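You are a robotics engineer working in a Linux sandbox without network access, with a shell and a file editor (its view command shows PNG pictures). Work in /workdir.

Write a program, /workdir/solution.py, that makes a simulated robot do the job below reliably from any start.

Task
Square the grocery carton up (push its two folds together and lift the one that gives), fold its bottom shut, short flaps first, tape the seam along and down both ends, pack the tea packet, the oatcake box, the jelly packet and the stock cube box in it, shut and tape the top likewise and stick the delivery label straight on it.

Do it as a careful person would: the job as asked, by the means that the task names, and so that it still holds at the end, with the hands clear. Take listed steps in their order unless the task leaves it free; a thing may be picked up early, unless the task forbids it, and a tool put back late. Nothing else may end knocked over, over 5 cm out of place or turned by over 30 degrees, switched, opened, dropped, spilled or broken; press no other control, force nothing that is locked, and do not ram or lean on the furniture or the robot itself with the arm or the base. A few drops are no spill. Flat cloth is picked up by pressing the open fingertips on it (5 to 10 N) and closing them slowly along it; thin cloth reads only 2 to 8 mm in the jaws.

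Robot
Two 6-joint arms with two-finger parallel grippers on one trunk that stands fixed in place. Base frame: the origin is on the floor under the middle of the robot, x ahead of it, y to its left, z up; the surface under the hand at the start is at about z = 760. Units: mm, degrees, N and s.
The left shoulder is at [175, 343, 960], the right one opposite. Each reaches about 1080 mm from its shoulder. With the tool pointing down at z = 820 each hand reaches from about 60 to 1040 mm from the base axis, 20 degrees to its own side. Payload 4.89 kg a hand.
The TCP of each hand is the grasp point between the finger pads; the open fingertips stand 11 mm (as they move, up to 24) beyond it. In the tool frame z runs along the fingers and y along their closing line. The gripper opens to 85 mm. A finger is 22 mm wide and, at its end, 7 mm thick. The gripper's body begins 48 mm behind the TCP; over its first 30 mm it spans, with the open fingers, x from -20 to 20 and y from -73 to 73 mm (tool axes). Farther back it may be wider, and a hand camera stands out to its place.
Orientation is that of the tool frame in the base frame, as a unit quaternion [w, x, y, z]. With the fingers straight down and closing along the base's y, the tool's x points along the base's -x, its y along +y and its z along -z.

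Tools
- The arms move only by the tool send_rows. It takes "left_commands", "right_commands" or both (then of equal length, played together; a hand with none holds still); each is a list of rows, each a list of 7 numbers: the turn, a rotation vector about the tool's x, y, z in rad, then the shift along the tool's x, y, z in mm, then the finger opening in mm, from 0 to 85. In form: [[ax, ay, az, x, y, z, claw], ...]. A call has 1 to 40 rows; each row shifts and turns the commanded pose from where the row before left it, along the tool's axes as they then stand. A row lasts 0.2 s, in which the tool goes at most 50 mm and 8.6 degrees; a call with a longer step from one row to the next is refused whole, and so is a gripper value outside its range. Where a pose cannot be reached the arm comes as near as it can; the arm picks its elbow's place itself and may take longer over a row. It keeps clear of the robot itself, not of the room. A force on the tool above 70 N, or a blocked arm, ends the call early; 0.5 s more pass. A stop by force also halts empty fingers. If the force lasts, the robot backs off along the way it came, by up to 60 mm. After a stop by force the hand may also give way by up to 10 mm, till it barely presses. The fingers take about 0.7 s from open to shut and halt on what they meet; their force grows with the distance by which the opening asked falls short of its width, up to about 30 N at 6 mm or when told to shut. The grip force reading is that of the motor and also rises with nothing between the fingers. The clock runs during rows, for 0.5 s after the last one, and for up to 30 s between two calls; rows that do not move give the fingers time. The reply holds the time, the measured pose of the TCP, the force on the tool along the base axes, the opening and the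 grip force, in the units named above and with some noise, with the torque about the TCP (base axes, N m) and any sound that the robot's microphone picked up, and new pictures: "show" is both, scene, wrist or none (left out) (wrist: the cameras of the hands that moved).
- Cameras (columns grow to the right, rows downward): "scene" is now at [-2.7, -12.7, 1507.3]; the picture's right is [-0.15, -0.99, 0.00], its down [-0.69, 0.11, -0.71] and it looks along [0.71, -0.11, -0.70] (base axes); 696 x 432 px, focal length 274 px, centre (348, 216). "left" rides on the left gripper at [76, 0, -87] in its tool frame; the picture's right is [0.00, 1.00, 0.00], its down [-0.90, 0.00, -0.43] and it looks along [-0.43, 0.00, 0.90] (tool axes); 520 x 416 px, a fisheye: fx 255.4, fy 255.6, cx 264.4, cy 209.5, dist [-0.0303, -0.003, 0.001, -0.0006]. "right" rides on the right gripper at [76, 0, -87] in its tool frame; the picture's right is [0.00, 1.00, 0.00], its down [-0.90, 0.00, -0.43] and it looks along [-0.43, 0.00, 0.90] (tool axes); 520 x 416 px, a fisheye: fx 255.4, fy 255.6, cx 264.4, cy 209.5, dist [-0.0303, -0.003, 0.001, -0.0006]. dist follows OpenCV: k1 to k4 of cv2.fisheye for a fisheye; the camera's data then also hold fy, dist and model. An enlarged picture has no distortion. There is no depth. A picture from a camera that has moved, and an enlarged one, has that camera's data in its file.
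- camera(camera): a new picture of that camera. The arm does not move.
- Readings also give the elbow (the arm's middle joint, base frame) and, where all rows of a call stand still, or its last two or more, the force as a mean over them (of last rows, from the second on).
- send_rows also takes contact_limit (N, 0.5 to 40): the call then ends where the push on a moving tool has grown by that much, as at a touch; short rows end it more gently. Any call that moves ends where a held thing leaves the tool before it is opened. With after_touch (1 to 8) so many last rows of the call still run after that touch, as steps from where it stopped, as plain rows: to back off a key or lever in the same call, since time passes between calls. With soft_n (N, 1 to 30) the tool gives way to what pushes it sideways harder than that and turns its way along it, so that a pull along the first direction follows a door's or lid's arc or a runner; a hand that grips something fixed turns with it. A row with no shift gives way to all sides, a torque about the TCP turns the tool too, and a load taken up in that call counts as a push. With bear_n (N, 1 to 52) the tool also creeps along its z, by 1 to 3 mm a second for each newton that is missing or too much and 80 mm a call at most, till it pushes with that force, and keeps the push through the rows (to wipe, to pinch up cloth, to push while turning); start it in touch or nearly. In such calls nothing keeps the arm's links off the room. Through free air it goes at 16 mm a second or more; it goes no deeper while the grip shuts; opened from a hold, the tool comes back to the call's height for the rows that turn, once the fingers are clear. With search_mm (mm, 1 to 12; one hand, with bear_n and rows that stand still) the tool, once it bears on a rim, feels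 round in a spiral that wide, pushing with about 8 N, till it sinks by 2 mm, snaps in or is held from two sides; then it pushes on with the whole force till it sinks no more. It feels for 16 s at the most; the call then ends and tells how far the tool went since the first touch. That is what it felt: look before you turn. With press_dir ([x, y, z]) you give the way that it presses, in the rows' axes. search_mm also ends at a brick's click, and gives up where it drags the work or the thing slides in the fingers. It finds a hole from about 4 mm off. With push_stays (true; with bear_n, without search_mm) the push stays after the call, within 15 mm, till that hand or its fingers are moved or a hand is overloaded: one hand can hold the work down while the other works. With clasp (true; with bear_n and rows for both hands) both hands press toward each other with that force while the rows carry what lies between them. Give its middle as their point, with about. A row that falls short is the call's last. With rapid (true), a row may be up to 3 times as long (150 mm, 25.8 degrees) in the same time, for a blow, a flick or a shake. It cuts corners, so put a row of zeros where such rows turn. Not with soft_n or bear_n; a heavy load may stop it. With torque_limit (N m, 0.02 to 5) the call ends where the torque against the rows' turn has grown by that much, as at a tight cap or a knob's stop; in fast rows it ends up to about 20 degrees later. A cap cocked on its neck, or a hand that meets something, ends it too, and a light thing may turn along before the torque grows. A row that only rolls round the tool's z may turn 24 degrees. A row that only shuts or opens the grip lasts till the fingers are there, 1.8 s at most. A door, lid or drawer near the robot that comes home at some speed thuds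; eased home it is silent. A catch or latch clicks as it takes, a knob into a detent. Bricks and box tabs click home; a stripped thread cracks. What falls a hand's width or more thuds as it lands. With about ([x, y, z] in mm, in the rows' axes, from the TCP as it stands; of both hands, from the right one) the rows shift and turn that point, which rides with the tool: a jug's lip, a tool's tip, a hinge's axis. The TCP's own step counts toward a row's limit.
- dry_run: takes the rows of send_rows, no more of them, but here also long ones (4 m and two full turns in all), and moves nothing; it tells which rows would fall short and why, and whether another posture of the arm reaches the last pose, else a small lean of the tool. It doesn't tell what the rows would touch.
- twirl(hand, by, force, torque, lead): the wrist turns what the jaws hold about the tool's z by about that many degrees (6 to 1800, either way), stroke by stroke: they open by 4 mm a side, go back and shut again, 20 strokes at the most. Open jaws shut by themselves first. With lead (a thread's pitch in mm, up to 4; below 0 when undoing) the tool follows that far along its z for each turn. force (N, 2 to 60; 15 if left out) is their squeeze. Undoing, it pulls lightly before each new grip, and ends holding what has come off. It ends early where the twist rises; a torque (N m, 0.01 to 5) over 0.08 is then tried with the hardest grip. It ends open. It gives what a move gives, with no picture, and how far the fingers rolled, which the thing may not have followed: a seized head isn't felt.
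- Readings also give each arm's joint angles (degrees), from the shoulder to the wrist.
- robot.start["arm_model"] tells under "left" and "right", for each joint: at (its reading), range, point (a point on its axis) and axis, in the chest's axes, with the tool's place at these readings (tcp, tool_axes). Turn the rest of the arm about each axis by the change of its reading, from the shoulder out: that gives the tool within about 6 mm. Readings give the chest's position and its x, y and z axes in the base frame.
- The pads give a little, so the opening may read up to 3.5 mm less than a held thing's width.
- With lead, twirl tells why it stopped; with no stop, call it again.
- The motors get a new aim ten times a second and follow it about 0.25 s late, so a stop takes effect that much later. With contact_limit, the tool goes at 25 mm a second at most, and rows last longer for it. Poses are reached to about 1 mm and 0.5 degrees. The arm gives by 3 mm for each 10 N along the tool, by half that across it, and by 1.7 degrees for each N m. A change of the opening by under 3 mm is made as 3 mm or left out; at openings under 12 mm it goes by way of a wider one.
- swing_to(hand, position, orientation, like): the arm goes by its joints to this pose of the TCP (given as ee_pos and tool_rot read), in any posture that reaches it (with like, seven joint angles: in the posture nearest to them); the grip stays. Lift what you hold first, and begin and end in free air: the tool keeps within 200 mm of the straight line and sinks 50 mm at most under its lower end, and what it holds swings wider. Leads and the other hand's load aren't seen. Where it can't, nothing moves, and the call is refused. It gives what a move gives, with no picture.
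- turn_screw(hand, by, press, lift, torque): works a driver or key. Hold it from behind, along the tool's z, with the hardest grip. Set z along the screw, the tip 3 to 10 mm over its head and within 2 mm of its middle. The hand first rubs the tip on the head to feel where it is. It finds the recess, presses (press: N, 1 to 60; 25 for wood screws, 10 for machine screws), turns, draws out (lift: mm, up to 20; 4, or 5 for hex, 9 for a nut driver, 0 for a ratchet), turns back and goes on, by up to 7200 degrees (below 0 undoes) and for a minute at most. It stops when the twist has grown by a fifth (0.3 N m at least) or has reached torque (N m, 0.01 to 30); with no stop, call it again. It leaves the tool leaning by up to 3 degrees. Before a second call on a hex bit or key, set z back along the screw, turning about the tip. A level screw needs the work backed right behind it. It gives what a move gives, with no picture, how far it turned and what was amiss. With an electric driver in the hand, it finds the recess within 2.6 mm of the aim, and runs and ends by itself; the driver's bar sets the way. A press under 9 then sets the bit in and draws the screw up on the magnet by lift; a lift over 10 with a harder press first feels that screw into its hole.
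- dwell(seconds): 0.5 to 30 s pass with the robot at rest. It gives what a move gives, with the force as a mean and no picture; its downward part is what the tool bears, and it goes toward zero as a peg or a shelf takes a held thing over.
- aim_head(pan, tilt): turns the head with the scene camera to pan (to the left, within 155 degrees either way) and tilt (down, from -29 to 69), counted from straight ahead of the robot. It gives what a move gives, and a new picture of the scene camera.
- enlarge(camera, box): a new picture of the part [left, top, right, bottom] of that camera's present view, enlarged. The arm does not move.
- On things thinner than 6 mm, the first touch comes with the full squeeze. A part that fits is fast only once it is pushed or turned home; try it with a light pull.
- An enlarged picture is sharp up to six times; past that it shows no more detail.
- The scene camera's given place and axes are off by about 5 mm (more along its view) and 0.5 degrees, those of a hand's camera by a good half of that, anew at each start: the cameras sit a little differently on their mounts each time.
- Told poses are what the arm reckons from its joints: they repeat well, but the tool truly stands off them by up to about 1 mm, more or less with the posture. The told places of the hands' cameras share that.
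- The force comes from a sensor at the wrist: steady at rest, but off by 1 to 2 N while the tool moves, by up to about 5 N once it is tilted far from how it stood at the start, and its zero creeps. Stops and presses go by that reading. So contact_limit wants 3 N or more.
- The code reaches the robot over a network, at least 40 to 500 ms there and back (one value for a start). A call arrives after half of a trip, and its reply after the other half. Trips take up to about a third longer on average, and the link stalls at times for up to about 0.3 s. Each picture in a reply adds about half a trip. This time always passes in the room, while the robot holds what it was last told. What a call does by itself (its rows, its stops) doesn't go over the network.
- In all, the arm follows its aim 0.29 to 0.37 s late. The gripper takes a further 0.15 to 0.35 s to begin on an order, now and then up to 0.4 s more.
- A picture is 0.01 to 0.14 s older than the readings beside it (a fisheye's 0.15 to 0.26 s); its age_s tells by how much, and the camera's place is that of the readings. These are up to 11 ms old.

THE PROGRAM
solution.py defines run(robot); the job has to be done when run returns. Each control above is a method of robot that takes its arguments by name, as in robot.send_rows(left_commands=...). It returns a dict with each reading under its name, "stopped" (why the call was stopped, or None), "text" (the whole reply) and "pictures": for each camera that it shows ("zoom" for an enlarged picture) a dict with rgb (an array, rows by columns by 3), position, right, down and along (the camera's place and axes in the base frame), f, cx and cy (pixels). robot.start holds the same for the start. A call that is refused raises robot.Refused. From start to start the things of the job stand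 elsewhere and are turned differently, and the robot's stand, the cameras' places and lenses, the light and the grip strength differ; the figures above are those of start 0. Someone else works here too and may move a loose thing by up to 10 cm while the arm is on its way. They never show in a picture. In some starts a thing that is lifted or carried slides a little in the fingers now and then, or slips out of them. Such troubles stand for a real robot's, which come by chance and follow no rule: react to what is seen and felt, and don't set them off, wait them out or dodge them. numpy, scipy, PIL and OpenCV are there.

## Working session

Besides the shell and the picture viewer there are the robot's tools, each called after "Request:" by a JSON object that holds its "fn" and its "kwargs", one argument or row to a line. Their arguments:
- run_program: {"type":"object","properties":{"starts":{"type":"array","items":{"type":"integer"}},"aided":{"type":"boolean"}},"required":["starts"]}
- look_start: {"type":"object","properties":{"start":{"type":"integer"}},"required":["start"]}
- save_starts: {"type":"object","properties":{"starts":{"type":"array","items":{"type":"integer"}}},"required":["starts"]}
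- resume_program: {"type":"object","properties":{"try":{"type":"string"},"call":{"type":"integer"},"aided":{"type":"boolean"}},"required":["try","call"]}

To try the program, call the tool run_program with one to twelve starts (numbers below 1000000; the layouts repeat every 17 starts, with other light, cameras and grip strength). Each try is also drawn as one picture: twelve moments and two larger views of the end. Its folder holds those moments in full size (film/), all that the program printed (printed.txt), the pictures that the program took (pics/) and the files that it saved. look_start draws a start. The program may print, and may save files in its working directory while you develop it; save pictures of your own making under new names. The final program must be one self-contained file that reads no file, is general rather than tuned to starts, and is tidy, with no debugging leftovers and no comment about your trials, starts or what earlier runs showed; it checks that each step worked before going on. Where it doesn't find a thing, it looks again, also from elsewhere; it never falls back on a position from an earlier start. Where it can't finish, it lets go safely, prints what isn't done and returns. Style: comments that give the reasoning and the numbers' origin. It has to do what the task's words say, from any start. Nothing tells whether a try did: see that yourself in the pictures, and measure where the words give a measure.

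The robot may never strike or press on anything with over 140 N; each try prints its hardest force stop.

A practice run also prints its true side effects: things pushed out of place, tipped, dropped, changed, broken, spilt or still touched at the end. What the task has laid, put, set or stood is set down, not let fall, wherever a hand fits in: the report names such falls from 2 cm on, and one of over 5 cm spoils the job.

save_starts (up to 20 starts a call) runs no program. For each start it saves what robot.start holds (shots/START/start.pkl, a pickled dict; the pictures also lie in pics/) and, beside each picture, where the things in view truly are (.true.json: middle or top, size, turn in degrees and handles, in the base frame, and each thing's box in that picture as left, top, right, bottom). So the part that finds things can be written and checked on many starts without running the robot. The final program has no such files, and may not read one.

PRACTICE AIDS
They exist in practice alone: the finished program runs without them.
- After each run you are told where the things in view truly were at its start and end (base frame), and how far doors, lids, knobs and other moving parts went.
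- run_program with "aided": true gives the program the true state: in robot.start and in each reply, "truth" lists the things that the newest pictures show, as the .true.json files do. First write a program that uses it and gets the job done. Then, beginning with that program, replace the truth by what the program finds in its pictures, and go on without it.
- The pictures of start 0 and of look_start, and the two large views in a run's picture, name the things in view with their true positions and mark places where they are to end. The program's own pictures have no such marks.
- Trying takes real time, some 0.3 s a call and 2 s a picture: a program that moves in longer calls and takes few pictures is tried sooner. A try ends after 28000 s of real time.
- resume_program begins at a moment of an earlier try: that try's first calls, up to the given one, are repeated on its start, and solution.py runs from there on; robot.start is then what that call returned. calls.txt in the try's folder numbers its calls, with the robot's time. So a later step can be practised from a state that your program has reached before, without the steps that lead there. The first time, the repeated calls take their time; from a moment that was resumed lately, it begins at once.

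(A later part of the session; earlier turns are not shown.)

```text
truly, at the end (base frame, mm): grocery carton middle [787.0, 3.0, 812.0], turned -61.0 degrees; delivery label middle [672.0, -63.0, 865.0], turned 29.0 degrees; red tape gun middle [766.0, -445.0, 789.0], turned -7.0 degrees; label feeder middle [738.0, -592.0, 797.0], turned -92.0 degrees; grocery carton right top flap middle [749.0, -110.0, 859.0], turned to 89.9 degrees (shut 90.0, open 0.0); grocery tray middle [766.0, 242.0, 766.0], turned -91.0 degrees; grocery carton back top flap middle [675.0, -63.0, 863.0], turned to 90.1 degrees (shut 90.0, open 0.0); grocery carton back wall middle [637.0, -84.0, 812.0], turned to 91.3 degrees (shut 90.0, open 0.0); grocery carton right wall middle [771.0, -147.0, 812.0], turned to 88.7 degrees (shut 90.0, open 0.0)
truly, parts that move: grocery carton back bottom flap turns from 90 (shut) to 0 (open) degrees: 0 at the start, -0.4 to 90.3 on the way, 90 at the end; grocery carton back wall turns from 90 (shut) to 0 (open) degrees: 178 at the start, 45 to 178 on the way, 91.3 at the end; grocery carton front bottom flap turns from 90 (shut) to 0 (open) degrees: 0 at the start, 0 to 90.3 on the way, 90 at the end; grocery carton left bottom flap turns from 90 (shut) to 0 (open) degrees: 0 at the start, -0.8 to 96.3 on the way, 89.7 at the end; grocery carton left wall turns from 90 (shut) to 0 (open) degrees: 2 at the start, 2 to 135 on the way, 88.7 at the end; grocery carton back top flap turns from 90 (shut) to 0 (open) degrees: 0 at the start, 0 to 90.3 on the way, 90.1 at the end; grocery carton front top flap turns from 90 (shut) to 0 (open) degrees: 0 at the start, 0 to 90.3 on the way, 90.2 at the end; grocery carton left top flap turns from 90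 (shut) to 0 (open) degrees: 0 at the start, 0 to 95.3 on the way, 89.9 at the end
Trouble: the carton slipped out of the fingers
The carton is packed, taped and labelled.

start 987654: the program ran to its end; ended at 1540 s after 524 calls; force stops 0; side effects: none; picture: runs/050_start987654/film.png
truly, at the start (base frame, mm): grocery carton middle [744.0, 79.0, 762.0], turned -95.0 degrees; tea packet middle [647.0, 324.0, 784.0], turned -92.0 degrees; grocery carton inside top [699.0, 83.0, 848.0], turned -95.0 degrees; oatcake box middle [726.0, 319.0, 784.0], turned -96.0 degrees; jelly packet middle [805.0, 314.0, 778.0], turned -93.0 degrees; stock cube box middle [884.0, 309.0, 777.0], turned -97.0 degrees; delivery label middle [796.0, -505.0, 835.0], turned -96.0 degrees; grocery carton back bottom flap middle [636.0, -83.0, 772.0], turned to 0.0 degrees (shut 90.0, open 0.0); grocery tray middle [765.0, 317.0, 766.0], turned -94.0 degrees; grocery carton back wall middle [730.0, -90.0, 772.0], turned to 178.0 degrees (shut 90.0, open 0.0); grocery carton left bottom flap middle [657.0, 121.0, 769.0], turned to 0.0 degrees (shut 90.0, open 0.0); grocery carton front bottom flap middle [650.0, 87.0, 762.0], turned to 0.0 degrees (shut 90.0, open 0.0); grocery carton left wall middle [747.0, 114.0, 769.0], turned to 2.0 degrees (shut 90.0, open 0.0); grocery carton back top flap middle [824.0, -98.0, 772.0], turned to 0.0 degrees (shut 90.0, open 0.0); red tape gun middle [758.0, -326.0, 789.0], turned -1.0 degrees
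truly, at the end (base frame, mm): grocery carton middle [781.0, 2.0, 812.0], turned -61.0 degrees; delivery label middle [667.0, -66.0, 865.0], turned 30.0 degrees; red tape gun middle [758.0, -324.0, 789.0], turned 3.0 degrees; grocery tray middle [765.0, 317.0, 766.0], turned -94.0 degrees; label feeder middle [822.0, -508.0, 797.0], turned -96.0 degrees; grocery carton right top flap middle [743.0, -111.0, 859.0], turned to 89.9 degrees (shut 90.0, open 0.0); grocery carton back top flap middle [668.0, -64.0, 863.0], turned to 90.1 degrees (shut 90.0, open 0.0); grocery carton back wall middle [631.0, -85.0, 812.0], turned to 91.2 degrees (shut 90.0, open 0.0); grocery carton right wall middle [765.0, -148.0, 812.0], turned to 88.8 degrees (shut 90.0, open 0.0); grocery carton left wall middle [647.0, 65.0, 812.0], turned to 88.8 degrees (shut 90.0, open 0.0)
truly, parts that move: grocery carton back bottom flap turns from 90 (shut) to 0 (open) degrees: 0 at the start, -0.3 to 90.3 on the way, 90 at the end; grocery carton back wall turns from 90 (shut) to 0 (open) degrees: 178 at the start, 45 to 178 on the way, 91.2 at the end; grocery carton left bottom flap turns from 90 (shut) to 0 (open) degrees: 0 at the start, -0.7 to 95.3 on the way, 89.7 at the end; grocery carton front bottom flap turns from 90 (shut) to 0 (open) degrees: 0 at the start, 0 to 90.3 on the way, 90 at the end; grocery carton left wall turns from 90 (shut) to 0 (open) degrees: 2 at the start, 2 to 135 on the way, 88.8 at the end; grocery carton back top flap turns from 90 (shut) to 0 (open) degrees: 0 at the start, 0 to 90.3 on the way, 90.1 at the end; grocery carton left top flap turns from 90 (shut) to 0 (open) degrees: 0 at the start, 0 to 95.4 on the way, 89.9 at the end; grocery carton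 front top flap turns from 90 (shut) to 0 (open) degrees: 0 at the start, -0.1 to 90.3 on the way, 90.2 at the end
The carton is packed, taped and labelled.
```

```bash
cd /workdir; ls; ls runs | tail -20
```

```text
__pycache__
dev
notes
pics
runs
shots
solution.py
start0
049_start2013
049_start21
049_start22
049_start24
049_start29
049_start3022
049_start31
049_start4011
050_start123463
050_start456794
050_start5001
050_start5004
050_start5006
050_start5008
050_start5009
050_start5011
050_start5013
050_start5014
050_start70006
050_start987654
```

```bash
cd /workdir; sed -n 1,420p solution.py
```

```text
"""Make up a flat grocery carton, pack it, tape it and label it.

The carton is opened and squared where it lies, then turned over by three quarter turns: bottom up, on its side,
upright. Things are found with the hands' cameras, by fitting their edges and colours; what a picture can't tell to
a millimetre is felt. Each step is checked by a look, and tried again from that look if it didn't work.
Units are mm, degrees and N.
"""
import math
import re
from collections import namedtuple
from contextlib import suppress

import cv2
import numpy as np
from scipy.optimize import least_squares
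from scipy.spatial.transform import Rotation

HANDS = ("left", "right")
SIDE = {"left": -1.0, "right": 1.0}
UP = np.array([0.0, 0.0, 1.0])
TABLE = 760.0  # the height of the work surface, as the task gives it
FINGER = 11.0  # half the width of a finger


class Trouble(Exception):
    """A step did not go as it should."""


# ---------------------------------------------------------------- geometry

def sin(degrees):
    return math.sin(math.radians(degrees))


def cos(degrees):
    return math.cos(math.radians(degrees))


def vec(*a):
    return np.array(a, float)


def unit(v):
    v = np.asarray(v, float)
    return v / np.linalg.norm(v)


def turn(axis, degrees):
    """The matrix of a turn about an axis."""
    return Rotation.from_rotvec(unit(axis) * math.radians(degrees)).as_matrix()


def turn_between(Ra, Rb):
    """The rotation vector, in Ra's axes, that takes Ra to Rb."""
    return Rotation.from_matrix(Ra.T @ Rb).as_rotvec()


def blend(a, b, t):
    """The pose that lies the fraction t of the way from pose a to pose b."""
    return a[0] + (b[0] - a[0]) * t, a[1] @ Rotation.from_rotvec(turn_between(a[1], b[1]) * t).as_matrix()


def shifted(pose, by):
    return (pose[0] + by, *pose[1:])


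def frame(along, camera):
    """The tool orientation with the fingers along one direction and the camera as near to another side as can be."""
    z = unit(along)
    y = unit(np.cross(z, camera))
    return np.column_stack([np.cross(y, z), y, z])


def tip_reach(opening):
    """How far the fingertips stand beyond the TCP: 11 mm open, 24 mm shut, on the arc of the 57 mm finger links."""
    return 24.0 - 56.9 + math.sqrt(57.15 ** 2 - (opening / 2 - 5.2) ** 2)


class Spot:
    """A level frame on the table: u to the right, v away from the robot (at the heading), h up."""

    def __init__(self, x, y, heading):
        self.x, self.y, self.heading = float(x), float(y), float(heading)
        self.V = vec(cos(heading), sin(heading), 0)
        self.U = np.cross(self.V, UP)
        self.axes = np.column_stack([self.U, self.V, UP])

    def at(self, u, v, h):
        return vec(self.x, self.y, TABLE) + self.axes @ vec(u, v, h)

    def local(self, point):
        return self.axes.T @ (point - self.at(0, 0, 0))

    def moved(self, u=0.0, v=0.0, by=0.0):
        """The frame shifted along its own axes, then turned to the left."""
        return Spot(*self.at(u, v, 0)[:2], self.heading + by)

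    def towards(self, other, t):
        return Spot(self.x + (other.x - self.x) * t, self.y + (other.y - self.y) * t, self.heading + (other.heading - self.heading) * t)

    def apart(self, other):
        return math.hypot(other.x - self.x, other.y - self.y)

    def tip(self, point, along, camera, opening, corner=(0.0, 0.0)):
        """The pose that puts a point of the fingertips' end face (corner, in tool x and y) at a place of this frame."""
        R = self.axes @ frame(along, camera)
        return self.at(*point) - R @ vec(*corner, tip_reach(opening)), R, opening


# ---------------------------------------------------------------- arms

class Arm:
    """Forward and inverse kinematics from the model that the robot gives at the start."""

    def __init__(self, start, hand):
        model = start["arm_model"][hand]
        chest = np.array(start["chest position"], float)
        # The readings list seven joints; the one without an axis doesn't exist on these arms.
        self.live = [i for i, a in enumerate(model["axis"]) if np.linalg.norm(a) > 0.5]
        self.at = np.array(model["at"], float)[self.live]
        self.range = np.array(model["range"], float)[self.live]
        self.point = np.array(model["point"], float)[self.live] + chest
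        self.axis = np.array([unit(model["axis"][i]) for i in self.live])
        self.tcp = np.array(model["tcp"], float) + chest
        self.tool = Rotation.from_matrix(np.array(model["tool_axes"], float).T).as_matrix()

    def forward(self, q):
        """The tool's place and orientation, and each joint's point and axis."""
        turns = Rotation.from_rotvec(self.axis * np.radians(q - self.at)[:, None]).as_matrix()
        R, t = np.eye(3), np.zeros(3)
        points, axes = [], []
        for p, a, Ri in zip(self.point, self.axis, turns):
            points.append(R @ p + t)
            axes.append(R @ a)
            t = t + R @ (p - Ri @ p)
            R = R @ Ri
        return R @ self.tcp + t, R @ self.tool, np.array(points), np.array(axes)

    def follow(self, pose, q):
        """The joint angles for a pose near to the posture q, or None; 300 mm weigh as much as one radian."""
        q = np.array(q, float)
        for _ in range(60):
            p, R, points, axes = self.forward(q)
            error = np.r_[(pose[0] - p) / 300, R @ turn_between(R, pose[1])]
            if np.linalg.norm(error) < 1e-3:
                return q
            J = np.vstack([np.cross(axes, p - points).T / 300, axes.T])
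            # Damped least squares, in steps of at most 0.3 rad, so that the arm stays in its posture.
            step = np.linalg.solve(J.T @ J + 1e-4 * np.eye(6), J.T @ error)
            q += np.degrees(step * min(1.0, 0.3 / np.abs(step).max()))
        return None

    def posture(self, pose):
        """The elbow-up joint angles for a pose, or None. The roll is left to the end, since only the last joint makes it."""
        q = vec(0, 30, 90, 120, 90, 0)  # elbow up and bent square, fingers down
        p, R = self.forward(q)[:2]
        swung = Rotation.align_vectors([pose[1][:, 2]], [R[:, 2]])[0].as_matrix() @ R
        for t in np.linspace(0.2, 1, 5):
            q = self.follow(blend((p, R), (pose[0], swung), t), q)
            if q is None:
                return None
        q[5] += math.degrees(turn_between(swung, pose[1]) @ swung.T @ self.forward(q)[3][5])
        q[5] = (q[5] + 180) % 360 - 180
        return q

    def reaches(self, pose):
        """Whether the arm gets there with some room at each joint's end and without its elbow stretched."""
        q = self.posture(pose)
        return q is not None and q[2] > 25 and bool(np.all((q > self.range[:, 0] + 4) & (q < self.range[:, 1] - 4)))


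class Rig:
    """Moves the hands through poses (position, orientation[, opening]) given in the base frame."""

    def __init__(self, robot):
        self.robot = robot
        self.now = robot.start
        self.arm = {h: Arm(robot.start, h) for h in HANDS}
        # Rows are steps from the commanded pose, which lies beyond the measured one while a hand presses.
        self.aim = {h: self.pose(h) for h in HANDS}
        self.opening = {h: min(85.0, self.width(h)) for h in HANDS}
        self.carries = {}  # the name of what each hand holds
        self.zero = {h: np.zeros(3) for h in HANDS}  # the force reading without a touch

    def pose(self, hand):
        w, x, y, z = self.now[hand + "_tool_rot"]
        return np.array(self.now[hand + "_ee_pos"], float), Rotation.from_quat([x, y, z, w]).as_matrix()

    def force(self, hand):
        return np.array(self.now[hand + "_ft_force"], float)

    def width(self, hand):
        return float(self.now[hand + "_width"])

    def settle(self, hands=HANDS):
        """Take the measured poses as the commanded ones: right in free air and after a stop."""
        for hand in hands:
            self.aim[hand] = self.pose(hand)

    def subdivide(self, paths, step, spin):
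        """Each hand's poses row by row; the hands reach their n-th waypoints together."""
        last = {h: (*self.aim[h], self.opening[h]) for h in paths}
        rows = {h: [] for h in paths}
        for k in range(max(map(len, paths.values()))):
            goals = {h: (*path[min(k, len(path) - 1)], last[h][2])[:3] for h, path in paths.items()}
            count = max(max(np.linalg.norm(goals[h][0] - last[h][0]) / step,
                            math.degrees(np.linalg.norm(turn_between(last[h][1], goals[h][1]))) / spin) for h in paths)
            count = max(1, math.ceil(count - 1e-6))
            for h in paths:
                rows[h] += [(*blend(last[h], goals[h], i / count), goals[h][2]) for i in range(1, count + 1)]
            last = goals
        return rows

    def send(self, poses, **options):
        """One call of send_rows, with each pose given as a step from the one before."""
        commands = {}
        for hand, path in poses.items():
            commands[hand + "_commands"] = rows = []
            for p, R, opening in path:
                p0, R0 = self.aim[hand]
                rows.append([*turn_between(R0, R).tolist(), *(R0.T @ (p - p0)).tolist(), float(opening)])
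                self.aim[hand], self.opening[hand] = (p, R), opening
        self.now = self.robot.send_rows(**commands, **options)

    def move(self, left=(), right=(), step=45.0, spin=8.0, **options):
        """Play the hands' waypoints together. True if a touch ended the move (only with contact_limit).

        A row goes at most `step` mm and `spin` degrees (the robot allows 50 and 8.6), and a call takes 40 rows.
        A waypoint given several times is a pause of 0.2 s for each repeat, in which the lagging arm catches up.
        """
        paths = {h: list(path) for h, path in zip(HANDS, (left, right)) if len(path)}
        while all(paths.values()):
            poses = self.subdivide(paths, step, spin)
            self.send({h: rows[:40] for h, rows in poses.items()}, **options)
            stop, done = self.now["stopped"], 40
            if stop or "out of reach" in self.now["text"]:
                # A stop makes the robot forget what both hands were told, so a resting hand's push has to be given anew.
                resting = {h: [self.aim[h]] * len(poses[next(iter(poses))]) for h in HANDS}
                poses = {**resting, **poses}
                self.settle()
                if not stop:
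                    raise Trouble("an arm could not reach where it had to go")
                let_go = re.search(r"row (\d+) \((left|right) hand\): the held thing left", stop)
                if not let_go:
                    if "contact_limit" in options:
                        return True
                    raise Trouble("an arm met something on its way")
                # The robot also reports this when two open fingers just lift off a surface.
                if let_go[2] in self.carries:
                    raise Trouble("the %s slipped out of the fingers" % self.carries.pop(let_go[2]))
                done = int(let_go[1]) - 1
            paths = {h: rows[done:] for h, rows in poses.items()}
        return False

    def joints(self, hand, pose):
        q = self.arm[hand].posture(pose)
        if q is None:
            raise Trouble("a place is out of the %s arm's reach" % hand)
        return q

    def route(self, hand, waypoints):
        """Straight lines through the waypoints, with the turns that the joints would make, so that none runs out."""
        arm, path = self.arm[hand], []
        last, q0 = self.aim[hand], np.array(self.now[hand + "_joint angles"], float)[arm.live]
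        for goal in waypoints:
            q1 = self.joints(hand, goal)
            for t in (0.25, 0.5, 0.75):
                path.append((last[0] + (goal[0] - last[0]) * t, arm.forward(q0 + (q1 - q0) * t)[1], *goal[2:]))
            path.append(goal)
            last, q0 = goal, q1
        return path

    def travel(self, left=(), right=(), **options):
        """A move through free air, which ends at rest."""
        ways = {h: way for h, way in zip(HANDS, (left, right)) if len(way)}
        self.settle(ways)
        return self.move(**{h: self.route(h, way) + [way[-1]] for h, way in ways.items()}, **options)

    def together(self, pairs, **options):
        """Move through a list of (left, right) waypoints."""
        left, right = zip(*pairs)
        return self.move(left=left, right=right, **options)

    def here(self, hand, by=(0, 0, 0), opening=None):
        """The hand's commanded pose, shifted."""
        return self.aim[hand][0] + by, self.aim[hand][1], self.opening[hand] if opening is None else opening

    def grip(self, **openings):
        """Set the fingers and wait for them: they start up to 0.75 s late."""
        self.move(**{h: [self.here(h, opening=o)] * 4 for h, o in openings.items()})

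    def touch(self, hand, by, limit=4.0, step=2.0):
        """Feel along a line. How far the hand went until it touched, or None. The force sensor needs a limit of 3 N or more."""
        start = self.pose(hand)[0]
        if self.move(**{hand: [self.here(hand, by)]}, step=step, contact_limit=limit):
            return float((self.pose(hand)[0] - start) @ unit(by))
        return None

    def tare(self, hand):
        """Note what the force sensor reads in free air: its zero shifts as the tool tilts."""
        self.move(**{hand: [self.here(hand)] * 3})
        self.zero[hand] = self.force(hand)

    def push(self, hand, direction):
        return float((self.zero[hand] - self.force(hand)) @ direction)

    def bear(self, hand, direction, newtons, most=12.0):
        """Creep along a direction until the hand pushes with that force; how far it went.

        Unlike a touch this stops nothing, so the other hand keeps its own push. Arm and fingers give by about 0.5 mm a newton.
        """
        went, nearly = 0.0, 0
        for _ in range(14):
            lack = newtons - self.push(hand, direction)
            # Two steps close most of any gap. If a third is needed, the grip itself gives, and two thirds of the force must do.
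            nearly += abs(lack) < newtons / 3
            if -newtons / 3 < lack < (newtons / 8 if nearly < 3 else newtons / 3):
                return went
            step = float(np.clip(lack * 0.5, -3, max(3, 0.3 * newtons)))
            went += step
            if went > most:
                break
            self.move(**{hand: [self.here(hand, direction * step)] * 4})
        raise Trouble("the %s hand found nothing to press on" % hand)

    def stroke(self, hand, by, direction, newtons, stage):
        """Slide or roll along a surface, and mend the push after every stage; how far it crept."""
        count, crept = math.ceil(np.linalg.norm(by) / stage), self.bear(hand, direction, newtons, 8)
        for _ in range(count):
            self.move(**{hand: [self.here(hand, by / count)] * 3}, step=4)
            crept += self.bear(hand, direction, newtons, 8)
        return crept


# ---------------------------------------------------------------- the things' measured sizes

# The carton: inside length and width, height of a wall, depth of a flap, thickness of the board.
# Its frame has u along its length and its origin in the middle of the side that lies on the table.
LENGTH, WIDTH, WALL, FLAP, BOARD = 240.0, 170.0, 101.0, 86.0, 3.5
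END, FLANK = LENGTH / 2 + BOARD, WIDTH / 2 + BOARD  # the outer faces of the short and the long walls
# The heights of the walls' middle and upper rim while the bottom (it stands on its open top flaps) or the top faces up.
MIDDLE = {"bottom": WALL / 2 + FLAP - 0.5, "top": WALL / 2 + BOARD / 2}
RIM = {end: middle + WALL / 2 for end, middle in MIDDLE.items()}
# The goods, in the order of the task: length, width, height. They lie in a row along the middle of a tray.
GOODS = {"tea packet": (110, 52, 40), "oatcake box": (115, 50, 40), "jelly packet": (85, 54, 28), "stock cube box": (75, 48, 26)}
TRAY_FLOOR, TRAY_WIDTH = 4.0, 170.0
# The label's width and length, and the height at which its feeder offers it.
LABEL, FEEDER = (76.0, 114.0), 75.0
# The tape's width, the radius of the gun's roller, and the height of the roller's middle while the gun lies on its side.
TAPE, ROLLER, GUN_HEIGHT = 48.0, 12.5, 29.0
# Places on the gun, from the middle of its roller: towards the nose, towards the roll, and up as it lies on its side.
HUB, HUB_RADIUS, ROLL_RADIUS = vec(-106, 61, 26), 37.0, 54.0
HANDLE, HANDLE_WIDTH = vec(-230, 34, 16), 21.0


# ---------------------------------------------------------------- finding things in a picture

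# Hue (middle and half width, degrees), then the ranges of saturation and brightness. They are wide, since light, glare
# and colour cast vary, and the carton's inside tints all things brown: colour only tells things apart, edges place them.
COLOURS = {"board": (32, 16, (0.17, 0.9), (0.1, 1)),
           "red": (6, 14, (0.18, 1), (0.25, 1)),
           "tape": (37, 12, (0.2, 1), (0.25, 1)),
           "blue": (215, 25, (0.16, 1), (0.2, 1)),
           "white": (0, 180, (0, 0.33), (0.5, 1)),
           "tea packet": (120, 35, (0.18, 1), (0.2, 1)),
           "oatcake box": (32, 10, (0.35, 1), (0.45, 1)),
           "jelly packet": (6, 13, (0.33, 1), (0.3, 1)),
           "stock cube box": (50, 13, (0.2, 0.9), (0.48, 1))}
DIRECTIONS = 12  # edges are told apart by their direction, in steps of 15 degrees


class Sighting(namedtuple("Sighting", "spot shapes edges colours")):
    """Where a thing seems to lie, the shapes of its parts, and how well its edges and its colours show there (0 to 1)."""

    @property
    def clear(self):
        """Even the weaker edges show as steps of 3 in Lab, just over a camera's grain, and each colour at most of its marks."""
        return self.edges > 1 / 3 and self.colours > 0.5


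def line(a, b, count=12):
    """Marks along an edge: rows of place, direction and kind (-1 for an edge, else the number of a colour)."""
    a, b = vec(*a), vec(*b)
    return np.array([[*(a + (b - a) * (i + 0.5) / count), *unit(b - a), -1] for i in range(count)])


def outline(u0, u1, v0, v1, h, count=12):
    corners = [(u0, v0, h), (u1, v0, h), (u1, v1, h), (u0, v1, h)]
    return np.vstack([line(corners[i - 1], corners[i], count) for i in range(4)])


def circle(u, v, h, radius, count=24):
    return np.array([[u + radius * cos(a), v + radius * sin(a), h, -sin(a), cos(a), 0, -1] for a in np.arange(count) * 360 / count])


def painted(colour, marks):
    """The same marks, asking for a colour there and not for an edge."""
    return np.column_stack([marks[:, :6], np.full(len(marks), list(COLOURS).index(colour))])


def likeness(hsv, colour):
    """1 within a colour's ranges, fading to 0 over 8 degrees of hue or 0.08 of saturation or brightness."""
    hue, spread, *ranges = COLOURS[colour]
    like = np.clip((spread + 4 - np.abs((hsv[..., 0] - hue + 180) % 360 - 180)) / 8, 0, 1) if spread < 180 else 1.0
    for channel, (low, high) in zip((1, 2), ranges):
        like = like * np.clip(1 + np.minimum(hsv[..., channel] - low, high - hsv[..., channel]) / 0.08, 0, 1)
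    return like


class Photo:
    """A hand camera's picture with its fisheye model."""

    FINGERS = 240  # the open fingers hide the rows below this one
    CIRCLE = 255  # the radius at which the lens's image ends (px)

    def __init__(self, picture, offset):
        self.rgb, self.lens = picture["rgb"], picture["dist"]
        self.eye = np.array(picture["position"], float) + offset
        self.axes = np.column_stack([picture["right"], picture["down"], picture["along"]])
        self.centre, self.focal = vec(picture["cx"], picture["cy"]), vec(picture["f"], picture["fy"])
```

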